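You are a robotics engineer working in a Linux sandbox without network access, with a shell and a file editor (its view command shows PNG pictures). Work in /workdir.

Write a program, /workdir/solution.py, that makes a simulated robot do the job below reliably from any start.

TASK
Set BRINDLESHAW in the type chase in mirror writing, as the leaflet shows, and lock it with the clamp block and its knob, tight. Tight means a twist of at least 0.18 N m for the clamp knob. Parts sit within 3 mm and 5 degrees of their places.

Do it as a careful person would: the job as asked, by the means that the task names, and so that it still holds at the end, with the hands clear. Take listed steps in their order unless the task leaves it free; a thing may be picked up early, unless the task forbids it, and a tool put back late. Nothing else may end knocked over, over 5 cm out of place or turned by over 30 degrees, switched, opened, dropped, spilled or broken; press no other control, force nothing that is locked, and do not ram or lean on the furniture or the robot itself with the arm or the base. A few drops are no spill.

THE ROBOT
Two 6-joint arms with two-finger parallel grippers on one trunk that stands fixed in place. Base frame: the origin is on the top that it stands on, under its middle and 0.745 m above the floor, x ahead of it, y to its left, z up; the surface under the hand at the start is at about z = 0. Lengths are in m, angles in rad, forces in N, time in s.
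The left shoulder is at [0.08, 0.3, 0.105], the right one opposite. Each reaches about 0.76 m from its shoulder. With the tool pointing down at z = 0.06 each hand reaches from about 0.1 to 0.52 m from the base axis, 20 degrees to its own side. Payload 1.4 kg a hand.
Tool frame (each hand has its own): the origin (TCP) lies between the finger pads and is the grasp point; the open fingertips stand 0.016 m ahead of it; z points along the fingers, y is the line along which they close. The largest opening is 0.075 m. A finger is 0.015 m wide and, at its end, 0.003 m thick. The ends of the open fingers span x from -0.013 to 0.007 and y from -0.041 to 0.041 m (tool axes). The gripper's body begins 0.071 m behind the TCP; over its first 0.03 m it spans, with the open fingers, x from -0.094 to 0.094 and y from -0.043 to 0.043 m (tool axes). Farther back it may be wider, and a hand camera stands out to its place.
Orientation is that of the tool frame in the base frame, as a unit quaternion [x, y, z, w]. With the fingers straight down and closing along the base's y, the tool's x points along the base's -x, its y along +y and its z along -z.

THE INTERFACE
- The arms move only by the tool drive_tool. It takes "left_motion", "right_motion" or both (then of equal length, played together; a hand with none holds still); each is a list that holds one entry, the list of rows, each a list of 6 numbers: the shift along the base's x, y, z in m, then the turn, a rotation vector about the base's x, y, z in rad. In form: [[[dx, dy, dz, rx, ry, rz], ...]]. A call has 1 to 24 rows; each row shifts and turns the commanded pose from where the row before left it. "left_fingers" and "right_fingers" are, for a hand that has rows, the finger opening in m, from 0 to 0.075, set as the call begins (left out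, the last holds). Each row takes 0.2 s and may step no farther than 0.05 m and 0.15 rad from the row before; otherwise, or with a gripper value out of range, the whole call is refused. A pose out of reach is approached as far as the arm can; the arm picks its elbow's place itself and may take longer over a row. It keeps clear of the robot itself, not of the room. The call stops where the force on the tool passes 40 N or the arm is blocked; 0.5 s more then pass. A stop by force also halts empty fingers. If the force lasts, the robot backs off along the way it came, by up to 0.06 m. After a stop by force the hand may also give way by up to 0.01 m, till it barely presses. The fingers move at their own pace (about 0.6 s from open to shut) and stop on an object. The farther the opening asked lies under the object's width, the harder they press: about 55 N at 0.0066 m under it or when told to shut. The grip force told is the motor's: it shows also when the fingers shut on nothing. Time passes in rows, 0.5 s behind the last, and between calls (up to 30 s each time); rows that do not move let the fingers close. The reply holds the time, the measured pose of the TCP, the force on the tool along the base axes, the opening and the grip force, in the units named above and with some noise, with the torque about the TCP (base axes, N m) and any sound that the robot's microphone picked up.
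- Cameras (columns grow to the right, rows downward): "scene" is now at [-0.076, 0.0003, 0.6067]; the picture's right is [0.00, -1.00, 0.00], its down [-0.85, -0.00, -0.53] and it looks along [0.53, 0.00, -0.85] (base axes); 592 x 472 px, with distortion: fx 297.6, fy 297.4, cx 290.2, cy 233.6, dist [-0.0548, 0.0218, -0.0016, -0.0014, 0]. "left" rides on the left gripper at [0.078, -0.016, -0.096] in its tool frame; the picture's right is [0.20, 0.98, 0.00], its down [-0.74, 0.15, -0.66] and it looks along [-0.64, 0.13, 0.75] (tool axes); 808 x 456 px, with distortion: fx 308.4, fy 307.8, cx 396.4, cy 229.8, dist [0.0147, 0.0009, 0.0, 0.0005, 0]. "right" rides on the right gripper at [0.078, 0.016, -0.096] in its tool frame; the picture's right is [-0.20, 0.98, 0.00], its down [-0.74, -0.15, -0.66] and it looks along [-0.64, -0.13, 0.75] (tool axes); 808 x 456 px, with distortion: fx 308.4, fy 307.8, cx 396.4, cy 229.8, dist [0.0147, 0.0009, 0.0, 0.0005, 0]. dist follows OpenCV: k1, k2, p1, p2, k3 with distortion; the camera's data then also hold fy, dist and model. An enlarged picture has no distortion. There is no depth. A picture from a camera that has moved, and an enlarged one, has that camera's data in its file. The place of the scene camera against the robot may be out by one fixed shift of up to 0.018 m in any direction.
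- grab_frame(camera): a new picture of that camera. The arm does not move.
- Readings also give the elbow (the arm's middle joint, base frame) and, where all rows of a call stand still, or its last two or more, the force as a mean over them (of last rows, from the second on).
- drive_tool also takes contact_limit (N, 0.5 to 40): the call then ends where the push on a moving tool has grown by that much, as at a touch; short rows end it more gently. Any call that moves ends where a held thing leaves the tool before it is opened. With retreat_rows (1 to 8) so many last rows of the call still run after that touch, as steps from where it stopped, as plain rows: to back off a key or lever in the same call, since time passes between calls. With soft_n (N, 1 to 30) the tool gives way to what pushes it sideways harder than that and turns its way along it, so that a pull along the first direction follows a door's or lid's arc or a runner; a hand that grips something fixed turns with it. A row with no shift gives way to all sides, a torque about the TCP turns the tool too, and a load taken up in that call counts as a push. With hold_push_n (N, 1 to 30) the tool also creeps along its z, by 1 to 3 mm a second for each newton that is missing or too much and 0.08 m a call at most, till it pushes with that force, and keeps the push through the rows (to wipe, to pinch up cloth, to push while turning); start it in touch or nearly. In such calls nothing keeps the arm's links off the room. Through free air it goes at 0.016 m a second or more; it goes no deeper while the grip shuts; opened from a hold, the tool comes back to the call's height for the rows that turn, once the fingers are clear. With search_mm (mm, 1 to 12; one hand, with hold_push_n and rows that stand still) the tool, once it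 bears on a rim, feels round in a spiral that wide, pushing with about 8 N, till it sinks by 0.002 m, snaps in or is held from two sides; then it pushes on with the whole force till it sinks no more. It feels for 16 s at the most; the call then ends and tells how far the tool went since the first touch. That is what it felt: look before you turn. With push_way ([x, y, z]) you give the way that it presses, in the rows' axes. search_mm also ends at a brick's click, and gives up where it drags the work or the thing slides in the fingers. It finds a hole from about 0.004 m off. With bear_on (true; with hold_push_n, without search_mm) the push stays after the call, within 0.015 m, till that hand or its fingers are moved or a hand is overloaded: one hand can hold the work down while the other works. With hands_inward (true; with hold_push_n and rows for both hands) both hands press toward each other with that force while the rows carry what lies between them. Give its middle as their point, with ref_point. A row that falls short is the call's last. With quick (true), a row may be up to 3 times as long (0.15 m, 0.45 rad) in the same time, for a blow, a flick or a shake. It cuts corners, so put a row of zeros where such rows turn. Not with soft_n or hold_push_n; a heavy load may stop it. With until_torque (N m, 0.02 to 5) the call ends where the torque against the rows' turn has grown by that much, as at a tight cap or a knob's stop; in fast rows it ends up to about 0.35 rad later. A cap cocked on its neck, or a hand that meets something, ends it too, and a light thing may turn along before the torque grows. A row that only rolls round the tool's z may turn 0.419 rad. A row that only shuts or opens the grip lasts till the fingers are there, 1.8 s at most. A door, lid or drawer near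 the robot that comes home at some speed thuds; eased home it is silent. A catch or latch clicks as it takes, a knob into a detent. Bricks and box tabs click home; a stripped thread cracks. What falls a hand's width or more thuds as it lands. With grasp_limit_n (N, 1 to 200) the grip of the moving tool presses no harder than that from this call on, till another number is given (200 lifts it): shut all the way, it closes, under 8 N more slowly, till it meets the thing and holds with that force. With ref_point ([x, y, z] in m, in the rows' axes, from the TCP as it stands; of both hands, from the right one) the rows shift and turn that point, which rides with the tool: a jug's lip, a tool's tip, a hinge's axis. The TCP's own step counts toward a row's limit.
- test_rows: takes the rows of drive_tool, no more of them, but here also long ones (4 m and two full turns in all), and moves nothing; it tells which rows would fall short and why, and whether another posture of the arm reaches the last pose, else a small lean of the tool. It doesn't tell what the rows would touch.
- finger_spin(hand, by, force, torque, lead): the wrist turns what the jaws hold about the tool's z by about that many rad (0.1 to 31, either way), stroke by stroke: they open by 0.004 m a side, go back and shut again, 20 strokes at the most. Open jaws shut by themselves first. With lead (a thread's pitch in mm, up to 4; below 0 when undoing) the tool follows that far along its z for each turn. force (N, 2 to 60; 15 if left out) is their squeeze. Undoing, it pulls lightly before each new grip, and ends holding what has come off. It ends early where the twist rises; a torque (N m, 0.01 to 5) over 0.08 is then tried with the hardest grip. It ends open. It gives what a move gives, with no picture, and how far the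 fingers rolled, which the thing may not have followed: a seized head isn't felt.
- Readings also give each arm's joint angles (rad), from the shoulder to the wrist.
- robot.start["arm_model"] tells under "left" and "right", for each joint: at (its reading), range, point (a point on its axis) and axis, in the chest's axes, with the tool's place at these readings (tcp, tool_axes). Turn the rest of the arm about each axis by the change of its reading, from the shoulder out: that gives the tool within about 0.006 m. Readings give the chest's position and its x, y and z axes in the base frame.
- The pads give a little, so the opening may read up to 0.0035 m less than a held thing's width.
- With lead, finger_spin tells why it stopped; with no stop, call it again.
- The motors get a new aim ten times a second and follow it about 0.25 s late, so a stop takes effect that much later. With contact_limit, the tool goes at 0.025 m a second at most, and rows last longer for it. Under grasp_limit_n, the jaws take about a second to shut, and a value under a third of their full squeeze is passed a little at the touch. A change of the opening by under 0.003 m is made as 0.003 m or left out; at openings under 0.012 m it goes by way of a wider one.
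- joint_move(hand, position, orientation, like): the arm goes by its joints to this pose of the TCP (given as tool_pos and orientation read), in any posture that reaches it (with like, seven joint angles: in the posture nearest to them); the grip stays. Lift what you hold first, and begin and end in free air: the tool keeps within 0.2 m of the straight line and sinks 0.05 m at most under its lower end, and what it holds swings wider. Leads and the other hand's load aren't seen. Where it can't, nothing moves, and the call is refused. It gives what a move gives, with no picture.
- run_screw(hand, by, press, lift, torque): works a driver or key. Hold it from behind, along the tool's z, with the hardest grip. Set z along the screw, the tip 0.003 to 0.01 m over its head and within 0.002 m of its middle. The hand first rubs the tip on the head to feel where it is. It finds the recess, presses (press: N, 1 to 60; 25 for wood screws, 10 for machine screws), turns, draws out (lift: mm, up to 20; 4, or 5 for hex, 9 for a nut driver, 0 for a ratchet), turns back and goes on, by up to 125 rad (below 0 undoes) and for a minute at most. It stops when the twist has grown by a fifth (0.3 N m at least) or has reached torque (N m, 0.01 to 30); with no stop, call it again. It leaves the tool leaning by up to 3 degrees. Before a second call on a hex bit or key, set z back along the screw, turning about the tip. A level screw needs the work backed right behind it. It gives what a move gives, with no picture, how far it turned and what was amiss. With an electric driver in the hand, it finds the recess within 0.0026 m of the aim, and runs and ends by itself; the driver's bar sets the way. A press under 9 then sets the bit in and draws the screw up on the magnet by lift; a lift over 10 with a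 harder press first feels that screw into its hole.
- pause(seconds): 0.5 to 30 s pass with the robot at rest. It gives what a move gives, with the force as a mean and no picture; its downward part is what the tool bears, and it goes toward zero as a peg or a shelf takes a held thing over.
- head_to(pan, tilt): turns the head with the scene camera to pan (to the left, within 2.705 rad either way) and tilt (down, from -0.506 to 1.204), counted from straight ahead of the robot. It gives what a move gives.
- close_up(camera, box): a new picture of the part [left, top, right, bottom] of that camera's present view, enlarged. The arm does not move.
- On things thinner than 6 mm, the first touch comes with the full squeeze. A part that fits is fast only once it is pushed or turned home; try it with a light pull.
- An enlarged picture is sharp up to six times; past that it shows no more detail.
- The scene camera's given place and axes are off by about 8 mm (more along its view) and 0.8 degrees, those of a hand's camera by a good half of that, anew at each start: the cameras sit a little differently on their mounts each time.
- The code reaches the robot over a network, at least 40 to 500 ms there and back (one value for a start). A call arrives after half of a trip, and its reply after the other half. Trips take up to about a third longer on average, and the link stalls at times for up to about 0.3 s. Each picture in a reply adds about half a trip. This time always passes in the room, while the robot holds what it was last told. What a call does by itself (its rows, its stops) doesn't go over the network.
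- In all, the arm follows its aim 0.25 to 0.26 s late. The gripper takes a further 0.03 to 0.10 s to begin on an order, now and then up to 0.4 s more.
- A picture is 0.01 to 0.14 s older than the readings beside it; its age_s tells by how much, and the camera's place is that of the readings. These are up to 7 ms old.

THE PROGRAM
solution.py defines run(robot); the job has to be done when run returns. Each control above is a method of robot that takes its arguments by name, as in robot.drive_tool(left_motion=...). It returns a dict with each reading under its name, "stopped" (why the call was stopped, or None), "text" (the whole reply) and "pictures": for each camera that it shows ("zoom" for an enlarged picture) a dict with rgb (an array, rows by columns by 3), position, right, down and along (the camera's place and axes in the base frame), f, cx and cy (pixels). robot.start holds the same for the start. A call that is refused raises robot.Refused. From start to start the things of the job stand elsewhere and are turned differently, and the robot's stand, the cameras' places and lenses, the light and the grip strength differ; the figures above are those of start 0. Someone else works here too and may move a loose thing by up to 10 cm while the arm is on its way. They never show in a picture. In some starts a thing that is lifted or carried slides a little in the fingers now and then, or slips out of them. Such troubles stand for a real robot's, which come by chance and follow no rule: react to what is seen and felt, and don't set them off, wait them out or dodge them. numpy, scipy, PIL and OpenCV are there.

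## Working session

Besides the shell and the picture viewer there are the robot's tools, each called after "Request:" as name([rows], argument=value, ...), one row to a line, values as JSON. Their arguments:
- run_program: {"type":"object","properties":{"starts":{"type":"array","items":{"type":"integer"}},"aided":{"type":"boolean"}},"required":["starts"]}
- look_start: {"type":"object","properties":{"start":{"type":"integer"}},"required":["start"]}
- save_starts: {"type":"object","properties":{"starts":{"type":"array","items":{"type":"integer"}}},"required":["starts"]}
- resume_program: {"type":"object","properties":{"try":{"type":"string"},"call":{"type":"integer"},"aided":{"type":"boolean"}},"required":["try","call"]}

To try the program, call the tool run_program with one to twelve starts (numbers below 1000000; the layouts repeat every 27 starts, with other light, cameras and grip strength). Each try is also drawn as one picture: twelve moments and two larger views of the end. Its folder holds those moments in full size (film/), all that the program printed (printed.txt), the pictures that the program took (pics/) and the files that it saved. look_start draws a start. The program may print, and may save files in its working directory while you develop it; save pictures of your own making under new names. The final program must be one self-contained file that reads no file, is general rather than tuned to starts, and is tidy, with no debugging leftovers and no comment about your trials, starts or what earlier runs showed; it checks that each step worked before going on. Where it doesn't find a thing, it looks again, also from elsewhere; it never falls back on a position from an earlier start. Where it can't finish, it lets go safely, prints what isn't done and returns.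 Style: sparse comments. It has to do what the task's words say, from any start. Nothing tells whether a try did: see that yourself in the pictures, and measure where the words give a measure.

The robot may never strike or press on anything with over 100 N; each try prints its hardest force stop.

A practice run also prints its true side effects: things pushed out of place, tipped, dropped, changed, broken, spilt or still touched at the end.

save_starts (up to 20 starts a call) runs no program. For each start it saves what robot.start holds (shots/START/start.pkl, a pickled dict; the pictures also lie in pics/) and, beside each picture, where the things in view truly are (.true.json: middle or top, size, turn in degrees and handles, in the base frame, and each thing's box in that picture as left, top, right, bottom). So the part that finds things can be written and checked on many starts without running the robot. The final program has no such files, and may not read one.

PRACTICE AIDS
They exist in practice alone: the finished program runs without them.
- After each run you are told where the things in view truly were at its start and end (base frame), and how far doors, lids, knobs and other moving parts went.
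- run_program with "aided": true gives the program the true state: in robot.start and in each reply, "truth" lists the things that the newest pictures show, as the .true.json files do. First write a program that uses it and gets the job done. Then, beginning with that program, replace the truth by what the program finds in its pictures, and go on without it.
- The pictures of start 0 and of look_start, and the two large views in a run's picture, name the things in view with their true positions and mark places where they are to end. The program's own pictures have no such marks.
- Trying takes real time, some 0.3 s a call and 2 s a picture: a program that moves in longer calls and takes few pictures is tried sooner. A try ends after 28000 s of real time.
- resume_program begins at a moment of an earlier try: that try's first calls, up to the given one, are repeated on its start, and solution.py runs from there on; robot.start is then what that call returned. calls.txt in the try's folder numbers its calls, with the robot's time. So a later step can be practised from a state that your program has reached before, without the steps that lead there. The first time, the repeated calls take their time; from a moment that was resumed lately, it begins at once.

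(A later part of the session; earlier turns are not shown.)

```bash
cd /workdir && for s in 81 84 88 93 96 99; do echo "== $s"; grep "DROPPING\|TROUBLE\|ASKEW" runs/029_start$s/notes.txt | cut -c1-130 | awk '{k=$0; sub(/^[0-9]+ /,"",k); if(k!=p) print; p=k}'; done
```

```text
== 81
79 DROPPING B [-20.6  -2.7   0.0]
81 TROUBLE Stopped('test drop')
88 ASKEW B3 8020 [  5.1 -37.7  12.6] [213.1  44.2  18.7]
160 DROPPING R [11.7 -1.0  0.0]
162 TROUBLE Stopped('test drop')
169 ASKEW R0 9787 [-28.7 -37.5  99.2] [212.4  50.4  19.9]
174 TROUBLE Trouble('the fingers do not get down around R0')
180 ASKEW R0 3582 [-24.3 -33.3 101.1] [213.6  51.6  20.2]
186 TROUBLE Trouble('the fingers do not get down around R0')
192 ASKEW R0 3236 [-28.6 -36.2 100.2] [210.8  49.0  20.7]
196 TROUBLE Trouble('the fingers do not get down around R0')
220 ASKEW R0 3354 [-25.2 -29.6 100.5] [212.1  49.9  19.5]
227 TROUBLE Trouble('the fingers do not get down around R0')
235 ASKEW R0 3279 [-28.4 -36.8 101.0] [210.7  48.7  20.6]
239 TROUBLE Trouble('the fingers do not get down around R0')
257 ASKEW R0 1496 [-25.1 -30.3 100.6] [211.2  48.9  18.9]
260 TROUBLE Trouble('the fingers do not get down around R0')
== 84
118 DROPPING R [-23.4  -9.9   0.0]
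120 TROUBLE Stopped('test drop')
128 ASKEW R4 5447 [ 14.9  27.7 -55.6] [270.6  39.5  17.1]
134 TROUBLE Trouble('R4 is not where it was')
175 ASKEW R4 2291 [ 14.6  27.2 -54.9] [273.9  40.1  10.3]
392 DROPPING D [-8.2 -4.7  0.0]
394 TROUBLE Stopped('test drop')
402 ASKEW D3 7813 [ 38.3 -20.1 119.7] [240.6  24.0  19.2]
483 DROPPING L [ -4.9 -13.9   0.0]
485 TROUBLE Stopped('test drop')
495 ASKEW L3 4546 [  -9.6   36.3 -151.6] [225.4   8.9  16.8]
520 TROUBLE Trouble('L lies another way up')
637 DROPPING S [-5.2 -1.5  0.0]
639 TROUBLE Stopped('test drop')
649 ASKEW S3 8911 [ 42.4 -21.1 119.9] [204.3  -0.5  19.6]
652 TROUBLE Trouble('S3 is not where it was')
660 ASKEW S3 8626 [ 46.2 -21.3 119.2] [201.9   0.1  22.2]
662 ASKEW S3 6028 [ 49.3 -23.4 118.3] [203.2  -0.4  22.3]
735 TROUBLE Stopped('stopped in row 18 (left hand): the held thing left the tool; the commanded pose is now the measured one')
796 TROUBLE Trouble('H is not where it was')
990 DROPPING block [-23.7  11.6   0.0]
992 TROUBLE Stopped('test drop')
1038 TROUBLE Trouble('block lies another way up')
1132 DROPPING knob [-15.1 -15.1   0.0]
1134 TROUBLE Stopped('test drop')
1156 ASKEW knob1 539 [ 57.6   4.0 163.9] [ 202.3 -183.7  -24.2]
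1159 TROUBLE Trouble('knob1 is not where it was')
1182 ASKEW knob1 352 [ 63.1   4.5 160.7] [ 200.1 -183.1  -20.9]
1185 TROUBLE Trouble('knob1 is not where it was')
1200 ASKEW knob1 1367 [ 44.8 -54.5 153.3] [ 203.7 -170.9  -16.0]
1200 TROUBLE Trouble('no arm can take knob1')
== 88
182 DROPPING I [ 12.0 -14.0   0.0]
184 TROUBLE Stopped('test drop')
260 DROPPING N [-15.5   1.7   0.0]
262 TROUBLE Stopped('test drop')
296 TROUBLE Trouble('N1 is not where it was')
313 ASKEW N4 540 [  0.4 -10.1   4.9] [ 201.9 -136.7  -28.2]
317 TROUBLE Trouble('N4 is not where it was')
339 TROUBLE Trouble('N lies another way up')
554 DROPPING H [-5.4  3.1  0.0]
556 TROUBLE Stopped('test drop')
563 ASKEW H1 9116 [ -58.3   -3.5 -163.0] [233.3 222.9  19.4]
647 DROPPING A [-20.7  13.5   0.0]
649 TROUBLE Stopped('test drop')
656 ASKEW A1 8144 [ -53.5   -3.4 -163.3] [230.0 250.5  18.5]
658 TROUBLE Trouble('A lies another way up')
667 TROUBLE Trouble('A is not where it was')
674 ASKEW A1 7304 [ -54.4   -4.3 -163.2] [229.5 250.8  19.0]
676 TROUBLE Trouble('A lies another way up')
685 TROUBLE Trouble('A is not where it was')
693 ASKEW A1 7468 [ -54.1   -6.0 -165.2] [229.9 246.2  19.0]
696 TROUBLE Trouble('A lies another way up')
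705 TROUBLE Trouble('A is not where it was')
712 ASKEW A1 7067 [ -54.4   -4.0 -163.3] [228.9 250.6  18.9]
714 TROUBLE Trouble('A lies another way up')
723 TROUBLE Trouble('A is not where it was')
731 ASKEW A1 7413 [ -53.9   -5.9 -165.1] [229.8 246.7  19.4]
734 TROUBLE Trouble('A lies another way up')
== 93
193 DROPPING I [4.6 8.3 0.0]
195 TROUBLE Stopped('test drop')
231 TROUBLE Trouble('I3 is not where it was')
320 ASKEW I4 75 [  1.4   4.9 -29.2] [ 72.3 117.4  16.3]
322 TROUBLE Trouble('I lies another way up')
347 TROUBLE Trouble('I is not where it was')
573 DROPPING S [-21.0 -10.0   0.0]
575 TROUBLE Stopped('test drop')
582 ASKEW S2 4227 [ 22.3 -16.3  26.5] [179.3 179.7  24.3]
673 DROPPING H [-21.3  10.8   0.0]
675 TROUBLE Stopped('test drop')
682 TROUBLE Trouble('no arm can take H3')
== 96
99 TROUBLE Trouble('B lies elsewhere')
114 DROPPING B [-5.6  0.6  0.0]
116 TROUBLE Stopped('test drop')
122 ASKEW B3 9024 [ -3.8 -40.3 -10.9] [152.1 -28.0  18.2]
124 TROUBLE Trouble('B lies another way up')
130 TROUBLE Trouble('B is not where it was')
136 ASKEW B3 7705 [ -3.6 -40.7 -11.3] [152.9 -28.7  21.2]
267 DROPPING I [-0.7 -2.1  0.0]
269 TROUBLE Stopped('test drop')
275 ASKEW I1 8085 [-55.8   4.1 160.7] [150.5  -0.9  17.1]
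278 TROUBLE Trouble('I1 is not where it was')
335 ASKEW I4 3940 [-56.3   4.9 162.1] [152.0  -4.4  17.9]
335 TROUBLE Trouble('I4 lies elsewhere')
343 TROUBLE Trouble('I4 is not where it was')
400 ASKEW I4 3771 [-55.3   4.8 161.0] [152.0  -2.1  17.4]
400 TROUBLE Trouble('I4 lies elsewhere')
410 TROUBLE Stopped('left hand out of reach, approached as far as the arm can')
426 TROUBLE Stopped('stopped in row 4 (right hand): the held thing left the tool; the commanded pose is now the measured one')
471 TROUBLE Trouble('I4 is not seen in the hand')
496 TROUBLE Trouble('I1 is not seen in the hand')
621 DROPPING D [10.9  0.7  0.0]
623 TROUBLE Stopped('test drop')
759 TROUBLE Trouble('D1 is not where it was')
883 ASKEW D1 287 [  0.2  12.1 169.5] [146.2  38.8   9.4]
888 TROUBLE Trouble('D1 is not where it was')
1085 TROUBLE NotFound('not found: D')
== 99
82 TROUBLE Trouble('chase is not where it was')
148 DROPPING R [-2.2  1.3  0.0]
150 TROUBLE Stopped('test drop')
372 DROPPING L [-0.6 -1.2  0.0]
374 TROUBLE Stopped('test drop')
381 ASKEW L 4138 [-20.3 -37.7 117.6] [ 234.8 -187.9   15.7]
381 TROUBLE Trouble('no arm can take L')
```

```bash
cd /workdir && for s in 81 84 88 93 96 99; do ls runs/029_start$s/fit_* | tail -6 | tr '\n' ' ' | sed 's|runs/029_start[0-9]*/||g'; echo; done; cat mont.py
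```

```text
fit_0238_R0_0.jpg fit_0244_R0_0.jpg fit_0246_R0_0.jpg fit_0248_R0_0.jpg fit_0257_R0_0.jpg fit_0259_R0_0.jpg 
fit_1165_knob4_0.jpg fit_1174_knob1_0.jpg fit_1182_knob1_0.jpg fit_1184_knob4_0.jpg fit_1191_knob4_0.jpg fit_1200_knob1_0.jpg 
fit_0723_T_0.jpg fit_0728_A_0.jpg fit_0731_A1_0.jpg fit_0731_A_0.jpg fit_0731_chase_0.jpg fit_0734_A_0.jpg 
fit_0664_H_0.jpg fit_0668_H_0.jpg fit_0672_chase_0.jpg fit_0672_chase_1.jpg fit_0673_H_0.jpg fit_0682_H3_0.jpg 
fit_1258_D_0.jpg fit_1265_D_0.jpg fit_1266_D_0.jpg fit_1274_C_0.jpg fit_1274_D3_0.jpg fit_1274_T_0.jpg 
fit_0372_L_0.jpg fit_0380_L_0.jpg fit_0380_T_0.jpg fit_0381_L_0.jpg fit_0381_T_0.jpg fit_0381_chase_0.jpg 
import sys, cv2, numpy as np
def mont(files,out,cols=2,scale=1.0,label=True):
    ims=[]
    for f in files:
        im=cv2.imread(f) if isinstance(f,str) else f
        if scale!=1: im=cv2.resize(im,None,fx=scale,fy=scale,interpolation=cv2.INTER_AREA if scale<1 else cv2.INTER_CUBIC)
        if label and isinstance(f,str):
            im=im.copy(); cv2.putText(im,'/'.join(f.split('/')[-3:]).replace('/pics/','/'),(3,12),cv2.FONT_HERSHEY_SIMPLEX,0.4,(0,255,255),1)
        ims.append(im)
    h=max(i.shape[0] for i in ims); w=max(i.shape[1] for i in ims)
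    rows=(len(ims)+cols-1)//cols
    M=np.zeros((rows*h,cols*w,3),np.uint8)
    for k,i in enumerate(ims):
        if i.ndim==2: i=cv2.cvtColor(i,cv2.COLOR_GRAY2BGR)
        M[k//cols*h:k//cols*h+i.shape[0],k%cols*w:k%cols*w+i.shape[1]]=i
    cv2.imwrite(out,M)
if __name__=='__main__':
    mont(sys.argv[4:],sys.argv[1],int(sys.argv[2]),float(sys.argv[3]))
```

```bash
cd /workdir; ls; ls src; wc -l src/*.py; cat build.sh; cat final.py
```

```text
an1.pkl
an1.py
an10.py
an11.py
an12.py
an13.py
an14.py
an15.py
an16.py
an17.py
an18.py
an19.py
an2.py
an20.py
an21.py
an22.py
an23.py
an24.py
an25.py
an26.py
an27.py
an28.py
an29.py
an3.py
an30.py
an31.py
an32.py
an33.py
an34.py
an35.py
an36.py
an37.py
an38.py
an39.py
an4.py
an40.py
an41.py
an42.py
an43.py
an44.py
an45.py
an46.py
an47.py
an48.py
an49.py
an5.py
an50.py
an51.py
an52.py
an53.py
an54.py
an55.py
an56.py
an57.py
an58.py
an59.py
an6.py
an60.py
an61.py
an7.py
an8.py
an9.py
blocks.pkl
build.sh
calib0.py
calib1.py
calib2.py
calib3.py
calib4.py
calib5.py
calib6.py
calib7.py
calib8.py
cap
cap.py
cards.pkl
dev.py
devutil.py
ed.py
fallen.pkl
feas.py
final.py
lay.py
layouts.pkl
lint.py
mont.py
o0.txt
o1.txt
offline.py
pics
plot.py
replay.py
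runs
shots
sol_dev020.py
sol_v2.py
solution.py
src
src_old
src_v1
src_v2
src_v3
src_v4
src_v5
src_v6
src_v7
start0
t1.py
tr.npy
v
devlog.py
droptest.py
droptest2.py
e1.py
e10.py
e11.py
e12.py
e2.py
e3.py
e4.py
e5.py
e6.py
e7.py
e8.py
e9.py
exparm.py
find.py
job.py
kin.py
models.py
parts.py
plan.py
sight.py
solids.py
track.py
view.py
world.py
   125 src/devlog.py
    28 src/droptest.py
    20 src/droptest2.py
    21 src/e1.py
    24 src/e10.py
    52 src/e11.py
    29 src/e12.py
    61 src/e2.py
    29 src/e3.py
    32 src/e4.py
   182 src/e5.py
    34 src/e6.py
    48 src/e7.py
    34 src/e8.py
    52 src/e9.py
    60 src/exparm.py
   143 src/find.py
   569 src/job.py
    76 src/kin.py
   300 src/models.py
     2 src/parts.py
   253 src/plan.py
   321 src/sight.py
    70 src/solids.py
   142 src/track.py
    56 src/view.py
   319 src/world.py
  3082 total
#!/bin/sh
cd /workdir/src && cat kin.py view.py track.py models.py solids.py find.py world.py sight.py "$@" devlog.py > ../solution.py && cd .. && python3 -c "import ast;ast.parse(open('solution.py').read())"
"""Builds the delivered file: the sources without the development notes."""
import re,ast,sys
src=''.join(open(f'/workdir/src/{f}.py').read() for f in 'kin view track models solids find world sight plan job'.split())
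lines=src.split('\n')
tree=ast.parse(src); drop=set()
def dev(n): return isinstance(n,ast.Expr) and isinstance(n.value,ast.Call) and getattr(n.value.func,'id','') in ('note','show','check','devend')
for n in ast.walk(tree):
    if dev(n) or isinstance(n,ast.If) and not n.orelse and all(map(dev,n.body)):
        drop|=set(range(n.lineno-1,n.end_lineno))
out='\n'.join(l for k,l in enumerate(lines) if k not in drop)
ast.parse(out)
assert not re.search(r'\b(note|show|check|devend|state)\(|\bLOG\b|\* U\b',out)
open(sys.argv[1] if len(sys.argv)>1 else '/workdir/solution.py','w').write(out)
print(len(out.split('\n')),'lines; longest',max(map(len,out.split('\n'))))
```

```bash
cd /workdir; cat src/job.py
```

```text
WORD = "BRINDLESHAW"
PARTS = (*WORD, "block", "knob")
TIGHT = 0.4
KNOB_RUN = 2 * math.pi * (STUD_TOP - FLOOR - BLOCK[2]) / PITCH
SETBACKS = Trouble, ValueError, LookupError
# Heading from the shoulder, roll of the hand and distance from the shoulder.
LOOKOUTS = ((0.9, 0, 0.2), (0.1, 0, 0.2), (-0.7, 0, 0.2), (0.9, -1.5, 0.32), (0.9, 1.5, 0.2), (1.7, 1.5, 0.32),
            (0.9, 0, 0.32), (-0.7, 1.5, 0.2), (-1.4, 0, 0.2), (1.7, 0, 0.2))


def place_of(name):
    """Where a part belongs, in the frame of the chase. The word starts at the end that is away from the stud."""
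    if name == "block":
        return pose((STUD_X - HOLE_X, 0, FLOOR))
    if name == "knob":
        return pose((STUD_X, 0, FLOOR + BLOCK[2]))
    k = WORD.index(name)
    play = (1.0 + 0.15 * k) * MM
    return pose((CHANNEL_END - play - sum(WIDTH[c] for c in WORD[:k]) - WIDTH[name] / 2, 0, FLOOR))


def unturned(g):
    return pose(r=(0, 0, -yaw_of(g))) @ g


def turning(at, g, first, last):
    """Tool poses that turn a knob about its axis from one heading to another."""
    return [pose(at, (0, 0, yaw)) @ g for yaw in np.linspace(first, last, int(abs(first - last) / 0.11) + 2)]


class Job(Planner):
    def __init__(self, robot):
        super().__init__(robot)
        self.tried, self.misjudged, self.turned = Counter(), Counter(), 0.0

    def go(self, arm, q, fingers=None):
        arm.reset_aim()
        steps = self.route(arm, q, max(fingers or arm.opening, 0.04))
        arm.move(steps[:-1] + [q + arm.lead(q - arm.q)] * 2, fingers=fingers)

    def travel(self, arm, t, fingers=None):
        self.park(arm.other)
        self.go(arm, arm.joints(t), fingers)

    def park(self, arm):
        q = self.rest(arm)
        if np.abs(q - arm.q).max() > 0.1:
            self.go(arm, q)

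    def tour(self, arm, lookouts):
        """Takes an arm to each of the lookouts that it can get to."""
        for heading, roll, radius in lookouts:
            t = perch(arm.name, heading, radius) @ pose(r=(0, 0, roll * SIDE[arm.name]))
            if self.can_reach(arm, t, 0.025):
                try:
                    self.travel(arm, t, None if arm.holds else 0.075)
                except Trouble:
                    continue
                yield arm

    def viewpoints(self):
        """Moves the head and the arms from one place to look from to the next."""
        for arm in sorted(self.arms, key=lambda arm: -np.abs(arm.q - self.rest(arm)).max()):
            if not arm.holds:
                arm.grip(0.075)
                yield arm
        for pans, lookouts in (((0, 0.8, -0.8), ()), ((-0.8, 0, 0.8, 1.7, -1.7), LOOKOUTS[:3]),
                               ((-0.8, 0, 0.8), LOOKOUTS[3:])):
            for pan in pans:
                self.head.turn(pan)
                yield self.head
            for arm in self.arms:
                for _ in self.tour(arm, lookouts):
                    yield arm
                    self.head.turn(SIDE[arm.name] * 0.8)
                    yield self.head
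                self.park(arm)

    def search(self, *names):
        cameras = self.viewpoints()
        while self.missing(names):
            camera = next(cameras, None)
            if not camera:
                raise NotFound("not found: " + ", ".join(sorted(self.missing(names))))
            self.scan(camera, self.missing(EVERYTHING))

    def survey(self):
        for arm in self.arms:
            arm.calibrate()
        for pan in (0, 0.8, -0.8, -1.7, -2.6, 1.7, 2.6):
            if abs(pan) < 1 or "card" not in self.world:
                self.head.turn(pan)
                self.scan(self.head, self.missing(EVERYTHING) | {"card"})
        for arm in self.arms:
            for _ in self.tour(arm, LOOKOUTS[:3]):
                if not arm.calibrated:
                    arm.calibrate()
                self.scan(arm, EVERYTHING - {"card"})
            self.park(arm)
        for pan in (-0.8, 0, 0.8):
            self.head.turn(pan)
            self.scan(self.head, self.missing(EVERYTHING) | {"card", "chase"})
            self.map_clutter(self.look(self.head))
        self.search("chase", *PARTS)

    def map_clutter(self, view):
        g = Ground(view, 0.008, 0.015)
        warm = g.tint((1, 0, -1))
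        for i, j in np.argwhere(g.seen & (warm > g.usual(warm) + 0.09)):
            xy = g.low + g.step * np.array([j, i])
            away = {name: apart(pose((*xy, 0)), t) for name, t in self.world.things().items()}
            if min(away.values(), default=1) < 0.12 and away.get("block", 1) > 0.05:
                self.clutter.append(xy)

    def spot_again(self, arm, name):
        """Looks at a thing from close by, and forgets where it was if it is not in view."""
        w = self.world
        at = apply(w[name], (0, 0, 0.015))
        if name == "chase":
            seen = self.follow(name, [self.look(arm, apply(arm.tool, (0, 0, 0.03)), 0.05), self.look(arm)], 0.005)
        elif fallen(name) or name in self.dropped - WIDTH.keys():
            seen = self.find_fallen(arm, part_of(name), apply(w[name], size_of(name) * (0, 0, 0.5)))
            if seen and seen != name:
                raise Trouble(f"{part_of(name)} lies another way up")
        elif name in WIDTH:
            view = self.look(arm, at, 0.045)
            seen = name in self.read_letters(view, at, 0.04, set(WIDTH))
            if not seen and not any(apart(w[name], t) < 0.012 for other, t in w.things().items()
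                                    if other not in (name, "chase")):
                seen = self.follow(name, [view])
        else:
            seen = self.follow(name, [self.look(arm, at, 0.045)])
        if not seen and name not in self.scan(arm, {name}):
            w.forget(name)
            raise Trouble(f"{name} is not where it was")

    def goal(self, name):
        return self.world["chase"] @ place_of(part_of(name))

    def ways_to_set(self, name):
        """(cost, arm, grip) for all that can put a part in its place, or right a fallen one, the cheapest first."""
        if fallen(name):
            return [(cost, arm, righting_grasp(name, turn))
                    for turn, cost in ((math.pi, 0), (0, 0.3)) for arm in self.arms]
        if name != "knob":
            return self.ways_to_hold(name, self.goal(name), True)
        arcs = [(arm, lean, self.arc(arm, self.goal(name)[:3, 3], knob_grasp(0, lean)))
                for arm in self.arms for lean in KNOB_LEANS]
        return cheapest((arc[0] + abs(lean) + 0.1 * (k % 3 > 0), arm, knob_grasp(k * math.pi / 6, lean))
                        for arm, lean, arc in arcs if arc for k in range(12))

    def ranked(self, name, ways):
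        return cheapest((cost + self.crowding(arm, name, g) + 0.3 * self.tried[name, arm, g.tobytes()], arm, g)
                        for cost, arm, g in ways)

    def effort_to_take(self, arm, name, t, g):
        return self.effort(arm, t, g, self.surroundings(arm), max(width_in(name, g) + 0.011, 0.04))

    def choose(self, name):
        """The arm and the grip with which to take a part up: one that can set it, or else one to pass it on."""
        here = self.world[name]
        ways = self.ranked(name, [(cost + effort, arm, g) for cost, arm, g in self.ways_to_set(name)
                                  if (effort := self.effort_to_take(arm, name, here, g)) is not None])
        if ways and ways[0][0] < 2.5:
            note("direct", name, ways[0][1].name, round(ways[0][0], 2), rotvec(ways[0][2]))
            return ways[0][1:]
        firsts = self.ranked(name, self.ways_to_hold(name, here, False))
        for cost, arm, g in firsts[:6]:
            relay = self.relay_for(name, arm, g)
            if relay and not (ways and ways[0][0] < cost + relay[0] + 1):
                note("relay", name, arm.name, round(cost, 2), rotvec(g), round(relay[0], 2), relay[1][:2, 3] * 1e3)
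                return arm, g
        if ways or firsts:
            return (ways or firsts)[0][1:]
        raise Trouble(f"no arm can take {name}")

    def relay_for(self, name, arm, g):
        onward = self.ways_to_set(name)[:4]
        return self.relay(name, arm, g, onward, self.goal(name)[:2, 3]) if onward else None

    def reach(self, arm, name, g):
        """Brings the open fingers around a part, looking at it on the way."""
        w = self.world
        planned = w[name]

        def wanted():
            return w[name] @ pose(r=(0, 0, yaw_of(planned) - yaw_of(w[name]))) @ g if name == "knob" else w[name] @ g
        self.travel(arm, carried(planned) @ g, fingers=min(width_in(name, g) + 0.024, 0.075))
        self.spot_again(arm, name)
        if (apart(planned, w[name]) > 0.03 or np.linalg.norm(rotvec(inv(arm.tool) @ wanted())) > 0.5
                or self.effort_to_take(arm, name, wanted() @ inv(g), g) is None):
            raise Trouble(f"{name} lies elsewhere")
        above = lift(size_of(name)[2] + 0.005 - finger_reach(g, 0)[0])
        for _ in range(3):
            arm.settle(above @ wanted(), tries=2)
            if not self.follow(name, [self.look(arm, apply(w[name], (0, 0, 0.015)), 0.03)]):
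                raise Trouble(f"{name} is not under the hand")
            if apart(wanted(), arm.tool) < 0.9 * MM:
                break
        arm.line(wanted())
        note("at grasp", difference(wanted(), arm.tool, np.zeros(3)) * U, arm.sag * 1e3)
        if arm.tool[2, 3] - wanted()[2, 3] > 6 * MM:
            raise Trouble(f"the fingers do not get down around {name}")

    def pick(self, name):
        w = self.world
        arm, g = self.choose(name)
        way = name, arm, g.tobytes()
        self.tried[way] += 1
        try:
            self.reach(arm, name, g)
        except Stopped:
            self.tried[way] += 5
            raise
        width = width_in(name, g)
        arm.grip(max(width - 0.008, 0), 5)
        note("gripped", arm.opening, arm.squeeze)
        self.check_grip(arm, name, width)
        t = w[name]
        w.forget(name)
        arm.holds, arm.in_hand = name, inv(arm.tool) @ t
        arm.in_hand[1, 3] -= apply(arm.in_hand, (0, 0, 0.015))[1]
        arm.line(carried(t) @ inv(t) @ arm.tool, 0.012)
        self.check_held(arm)
        self.dropped.discard(name)

    @staticmethod
    def check_grip(arm, name, width):
        if not -4 * MM < arm.opening - width < MM or arm.squeeze < 4:
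            raise Trouble(f"{name} is not alone between the fingers")

    def look_at_held(self, arm):
        return self.look(arm, apply(arm.tool @ arm.in_hand, (0, 0, 0.012)), 0.03 + 0.02 * (arm.holds == "block"))

    def check_held(self, arm, view=None):
        if arm.squeeze < 10 or not self.sight_held(arm, view or self.look_at_held(arm)):
            raise Trouble(f"{arm.holds} is not seen in the hand")

    def release(self, arm, level):
        """Lets go of a part that stands on a level, and lifts the hand off it."""
        arm.relax()
        name, t = arm.holds, arm.tool @ arm.in_hand
        arm.grip(min(arm.opening + 0.01, 0.075))
        arm.holds = None
        self.remember(name, t)
        self.world.put(name, pose((*t[:2, 3], level), (0, 0, yaw_of(t))), standing(0.0025, 0.04))
        self.world.tie(name, arm)
        arm.line(lift(0.004) @ carried(t) @ inv(t) @ arm.tool, 0.01)

    def set_down(self, arm):
        """Puts the held part on a free place, from where it can be taken another way."""
        name, tipped = righted(arm.holds, inv(arm.in_hand))
        g = tipped @ inv(arm.in_hand)
        for _ in range(4):
            relay = ("chase" in self.world and self.relay_for(name, arm, g)
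                     or self.relay(name, arm, g, [(0, arm, g)], arm.tool[:2, 3]))
            if not relay:
                raise Trouble(f"no place to put {name} down")
            t = relay[1]
            # The place counts as taken unless all goes well there.
            self.clutter.append(t[:2, 3])
            self.travel(arm, carried(t) @ g)
            view = self.look(arm, t[:3, 3], 0.06)
            self.hide_held(view)
            if max(self.wood_around(view, t, radius) for radius in (0.012, 0.025, 0.035)) < 0.15:
                break
        self.sight_held(arm, self.look_at_held(arm))
        down = t @ tipped @ inv(arm.in_hand)
        arm.line(lift(0.01) @ down, 0.01)
        arm.line(lift(-0.002) @ down, 0.004)
        self.clutter.pop()
        arm.holds, arm.in_hand = name, arm.in_hand @ inv(tipped)
        self.release(arm, 0)
        self.spot_again(arm, name)

    def held_in_chase(self, arm, down=False):
        """Looks at the chase and at the held part, and tells where the part is in the chase's frame."""
        views = [self.look(arm, apply(arm.tool, (0, 0, 0.02)), 0.045), self.look(arm)]
        if down:
            self.sight_held(arm, views[0], (1,))
        else:
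            self.check_held(arm, views[0])
        if not self.follow("chase", views):
            raise Trouble("the chase is not under the hand")
        note("IN CHASE", (self.felt_in_chase(arm) - place_of(arm.holds)[:3, 3]) * 1e3, arm.force)
        return self.felt_in_chase(arm)

    def tool_for(self, arm, t):
        return self.world["chase"] @ t @ inv(arm.in_hand)

    def felt_in_chase(self, arm):
        return (inv(self.world["chase"]) @ arm.tool @ arm.in_hand)[:3, 3]

    def hover(self, arm, t, tolerance):
        """Holds the part still at t in the chase's frame, within the tolerances along x and y."""
        for k in range(8):
            arm.settle(self.tool_for(arm, t), min(tolerance), 3)
            if (np.abs(self.held_in_chase(arm) - t[:3, 3])[:2] < np.add(tolerance, 0.1 * MM * k)).all():
                return
        raise Trouble(f"{arm.holds} does not come to rest over its place")

    def approach(self, arm, t):
        self.travel(arm, self.tool_for(arm, carried(t)))
        self.spot_again(arm, "chase")
        self.check_held(arm)
        if not self.can_set(arm) or apart(self.tool_for(arm, t), arm.tool) > 0.03:
            raise Trouble(f"{arm.holds} cannot be set from here")

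    def set_letter(self, arm):
        name = arm.holds
        free = min([place_of(name)[0, 3] - 2 * MM]
                   + [t[0, 3] - (WIDTH[c] + WIDTH[name]) / 2 for c, t in self.row.items()])
        self.approach(arm, pose((free, 0, FLOOR)))
        for gap in (4 * MM, 6 * MM, 9 * MM, 12 * MM):
            back = pose((free - gap, 0, FLOOR))
            self.hover(arm, lift(0.015) @ back, (2 * MM, 0.9 * MM))
            arm.line(self.tool_for(arm, lift(MM) @ back))
            if self.felt_in_chase(arm)[2] < FLOOR + 0.0055:
                break
            arm.line(lift(0.012) @ arm.tool)
        else:
            raise Trouble(f"{name} does not go into the chase")
        # A held letter is judged a little off, by an amount that goes with the arm and the way round of the grip.
        manner = arm, arm.in_hand[0, 0] > 0
        self.slide(arm, pose((-self.misjudged[manner], 0, 0)) @ place_of(name))
        felt = self.felt_in_chase(arm)[0] + self.misjudged[manner]
        self.leave_in_chase(arm)
        seen = (inv(self.world["chase"]) @ self.world[name])[0, 3]
        self.misjudged[manner] += 0.6 * np.clip(seen - felt, -3 * MM, 3 * MM)
        note("misjudged", round(self.misjudged[manner] * 1e3, 1))

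    def slide(self, arm, place):
        """Moves the held letter along the chase's floor to a place, pushing the row ahead of it if need be."""
        early, late, most = np.array((-0.7, 0.7, 9) if arm.holds == WORD[-1] else (-2.5, 1.2, 6)) * MM
        ahead, way, looked = MM, 1, False
        for _ in takewhile(lambda _: ahead < most, range(16)):
            short = place[0, 3] - self.felt_in_chase(arm)[0]
            note("slide", round(short * 1e3, 1), round(ahead * 1e3, 1), self.felt_in_chase(arm)[1:] * 1e3 - (0, 12.4), arm.force)
            if not early < short < late:
                if short * way < 0:
                    ahead, way = ahead / 2 - way * MM / 2, -way
                arm.line(self.tool_for(arm, pose((ahead, 0, MM)) @ place), 0.003)
                ahead, looked = ahead + way * 0.8 * MM, False
            elif looked:
                break
            else:
                arm.relax()
                self.held_in_chase(arm, down=True)
                looked = True

    def leave_in_chase(self, arm):
        """Lets go of a part, and measures from above where it has come to sit."""
        w, name = self.world, arm.holds
        self.release(arm, FLOOR)
        above = arm.tool
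        for shift in ((0, 0, 0.04), (-0.04, 0, 0.04), (0.02, 0, 0.01)):
            t = pose(w["chase"][:3, :3] @ shift) @ above
            arm.line(t if self.can_reach(arm, t, 0.012) else arm.tool, 0.02, fingers=0.075)
            views = [self.look(arm, apply(w[name], (0, 0, 0.02)), 0.045), self.look(arm)]
            if self.follow("chase", views) and self.follow(name, views[:1]):
                return
        w.forget(name)
        raise Trouble(f"{name} is not seen in the chase")

    def set_block(self, arm):
        place = place_of("block")
        self.approach(arm, place)
        # Depth is what the camera judges least well, so further tries go toward it and away from it.
        toward = math.copysign(MM, (inv(self.world["chase"]) @ arm.eye)[0, 3] - place[0, 3])
        for off in (0, 1.6, -1.6, 3.2, -3.2):
            place = pose((off * toward, 0, 0)) @ place_of("block")
            self.hover(arm, lift(STUD_TOP - FLOOR + 0.0045) @ place, (0.6 * MM, 0.5 * MM))
            arm.line(self.tool_for(arm, lift(STUD_TOP - FLOOR - 0.008) @ place), 0.003)
            if self.felt_in_chase(arm)[2] < STUD_TOP - 0.003:
                break
            arm.line(lift(0.008) @ arm.tool)
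        else:
            raise Trouble("the block does not go over the stud")
        arm.line(self.tool_for(arm, lift(-MM) @ place), 0.004)
        note("block down", self.felt_in_chase(arm) * 1e3)
        if self.felt_in_chase(arm)[2] > FLOOR + 0.006:
            raise Trouble("the block does not go down into the chase")
        self.leave_in_chase(arm)

    def knob_arc(self, arm, g):
        return self.arc(arm, self.goal("knob")[:3, 3], unturned(g))

    def set_knob(self, arm):
        """Starts the knob on the stud's thread."""
        _, first, last = self.knob_arc(arm, inv(arm.in_hand))

        def on_stud(height):
            turn = first - yaw_of(inv(arm.in_hand)) - yaw_of(self.world["chase"])
            return pose((STUD_X, 0, STUD_TOP + height), (0, 0, turn))

        def centred(at):
            return math.hypot(at[0] - STUD_X, at[1]) < 2.5 * MM

        def resists_pull():
            before = arm.tool[2, 3]
            arm.line(lift(0.005) @ arm.tool)
            note("pull", round((arm.tool[2, 3] - before) * 1e3, 1), arm.force)
            return arm.tool[2, 3] - before < 2 * MM
        self.approach(arm, on_stud(0))
        for _ in range(5):
            self.hover(arm, on_stud(0.004), (0.5 * MM, 0.5 * MM))
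            arm.dip(self.felt_in_chase(arm)[2] - STUD_TOP + 0.004)
            note("knob down", (self.felt_in_chase(arm) - (STUD_X, 0, STUD_TOP)) * 1e3, state())
            if centred(self.felt_in_chase(arm)):
                at = (lift(-0.002) @ arm.tool @ arm.in_hand)[:3, 3]
                arm.drive(arm.along(turning(at, unturned(inv(arm.in_hand)), first, last)), until_torque=0.35)
                arm.relax()
                if centred(self.held_in_chase(arm, down=True)) or resists_pull():
                    break
            arm.line(lift(0.008) @ arm.tool)
        else:
            raise Trouble("the knob does not go onto the stud")
        self.turned = first - last
        self.release(arm, STUD_TOP - PITCH)
        self.world.loosen("knob", [0, 0, 1.5 * MM, 0, 0, 0])

    def tighten(self):
        """Runs the knob down the stud stroke by stroke with a light grip, and then turns it tight with a hard one."""
        w, ways = self.world, self.ways_to_set("knob")
        if not ways:
            raise Trouble("no arm can turn the knob")
        arm, g = ways[0][1], unturned(ways[0][2])
        _, first, last = self.knob_arc(arm, g)
        self.reach(arm, "knob", pose(r=(0, 0, first - yaw_of(w["knob"]))) @ g)

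        def sweep(a, b):
            return arm.along(turning(w["knob"][:3, 3], g, a, b))

        def open_and_turn_back(look):
            turn = (first - last) / 2 - math.remainder(yaw_of(arm.tool) - (first + last) / 2, 2 * math.pi)
            self.turned += turn
            w["knob"][2, 3] -= PITCH * turn / (2 * math.pi)
            arm.grip(2 * KNOB_R + 0.014, 2)
            arm.move(sweep(first - turn, first))
            if look:
                w.loosen("knob", [MM, MM, MM / 2, 0, 0, 0.1])
                if not self.follow("knob", [self.look(arm, apply(w["knob"], (0, 0, 0.015)), 0.04)]):
                    raise Trouble("the knob is not on the stud")
            wanted = pose(w["knob"][:3, 3], (0, 0, first)) @ g
            note("knob", w["knob"][:3, 3] * 1e3, "miss", difference(wanted, arm.tool, np.zeros(3)) * U)
            if np.linalg.norm((wanted - arm.tool)[:3, 3]) > 2.5 * MM:
                arm.line(wanted)

        def turns_tight():
            arm.grip(0, 6, grasp_limit_n=200)
            twists = [0.0]
            for yaw in np.arange(first, max(last, first - 0.8), -0.035):
                arm.move(sweep(yaw, yaw - 0.035)[-1:] * 2)
                twists.append(arm.twist)
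                note("final", round(yaw - first, 3), arm.force, arm.twist, (arm.aim - arm.q) * 1e3, state())
                twist = np.mean(twists[-3:])
                if twist > TIGHT or len(twists) > 5 and twist < 0.13:
                    break
            return twist > TIGHT

        for stroke in takewhile(lambda _: self.turned < 2 * KNOB_RUN, range(100)):
            arm.grip(0, 6, grasp_limit_n=12)
            note("knob grip", arm.opening, arm.squeeze)
            self.check_grip(arm, "knob", 2 * KNOB_R)
            stopped = arm.drive(sweep(first, last), until_torque=0.35)
            note("stroke", stroke, bool(stopped), round(self.turned, 1), arm.force, arm.twist, state())
            firm = stopped or self.turned > KNOB_RUN - 2 * math.pi
            open_and_turn_back(firm or stroke % 4 == 0)
            if firm:
                if turns_tight():
                    arm.relax()
                    arm.grip(2 * KNOB_R + 0.014)
                    arm.drive(arm.straight(lift(0.04) @ arm.tool, 0.01))
                    return
                open_and_turn_back(False)
        raise Trouble("the knob does not get tight")

    def can_set(self, arm):
        name, g = arm.holds, inv(arm.in_hand)
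        if fallen(name):
            return False
        if name == "knob":
            return abs(g[2, 1]) < 0.1 and self.knob_arc(arm, g) is not None
        low, _, front = finger_reach(g, SHOULDER)
        note("grip low, front", round(low * 1e3, 1), round((size_of(name)[0] / 2 - front) * 1e3, 1))
        return (abs(g[1, 1]) > 0.9 and 8.5 * MM < low < 17 * MM and front < size_of(name)[0] / 2 + 1.2 * MM
                and self.effort(arm, self.goal(name), g, self.surroundings(arm), 0.03) is not None)

    def in_place(self, name, slack):
        """Whether a part sits at its place; the last letter has to leave room for the block."""
        miss = difference(self.goal(name), self.world[name], np.zeros(3))
        if np.linalg.norm(miss[:3]) < 0.015:
            note("SET", name, miss * U)
        if name == "knob":
            return np.linalg.norm(miss[:2]) < 7.5 * MM and miss[2] > -4 * MM and np.linalg.norm(miss[3:5]) < 0.15
        along = (0.9 if name == WORD[-1] else 3.3) * MM + slack
        return (np.abs(miss[[0, 1, 2, 5]]) < (along, 2.5 * MM, 4 * MM, 0.08)).all()

    def recover(self):
        """Opens the hands that hold nothing, and lifts both clear of the work."""
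        for arm in self.arms:
            if arm.holds and arm.squeeze < 10:
                self.dropped.add(part_of(arm.holds))
                self.remember(arm.holds, arm.tool @ arm.in_hand)
                arm.holds = None
            if not arm.holds:
                arm.grip(min(max(arm.opening + 0.01, 0.035), 0.075), grasp_limit_n=200)
            clear = 0.1 if "block" in self.row else 0.085
            if arm.tool[2, 3] < clear - 0.007:
                arm.drive(arm.straight(lift(clear - arm.tool[2, 3]) @ arm.tool, 0.01))

    def bring(self, name):
        """Takes one step after the other till a part is in its place. Tells what kept it from that, if anything."""
        w, patience, fails, trouble = self.world, 10, 0, "it does not stay in its place"
        for step in takewhile(lambda _: patience > 0, range(30)):
            try:
                self.search("chase", name)
                arm = next((arm for arm in self.arms if arm.holds), None)
                if arm and fails < 2 and self.can_set(arm):
                    {"block": self.set_block, "knob": self.set_knob}.get(name, self.set_letter)(arm)
                elif arm:
                    self.set_down(arm)
                elif name not in w or not self.in_place(name, 0.1 * MM * min(step, 6)):
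                    fails = 0
                    self.pick(self.known_as(name))
                else:
                    if name == "knob":
                        self.tighten()
                    self.row[name] = pose(((inv(w["chase"]) @ w[name])[0, 3], 0, place_of(name)[2, 3]))
                    w.forget(name)
                    return None
            except SETBACKS as error:
                note("TROUBLE", repr(error), *[__import__("traceback").format_exc()] * (not isinstance(error, Trouble)))
                trouble, fails, patience = str(error), fails + 1, patience - (4 if isinstance(error, NotFound) else 1)
                self.recover()
        return trouble

    def withdraw(self):
        """Puts down what is still held and takes the hands clear."""
        for arm in self.arms:
            with suppress(*SETBACKS):
                if arm.holds:
                    self.set_down(arm)
            if arm.holds:
                arm.drive(arm.straight(lift(-(arm.tool @ arm.in_hand)[2, 3]) @ arm.tool), contact_limit=10)
                arm.holds = None
            self.recover()
        for arm in self.arms:
            with suppress(Trouble):
                self.park(arm)


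def run(robot):
    job = Job(robot)
    try:
        job.survey()
    except SETBACKS:
        job.recover()
    for k, name in enumerate(PARTS):
        trouble = job.bring(name)
        if trouble:
            print(f"Not done: {', '.join(PARTS[k:])} ({trouble}).")
            break
    else:
        print(f"{WORD} is set and the knob is tight.")
    job.withdraw()
    devend(job)
```

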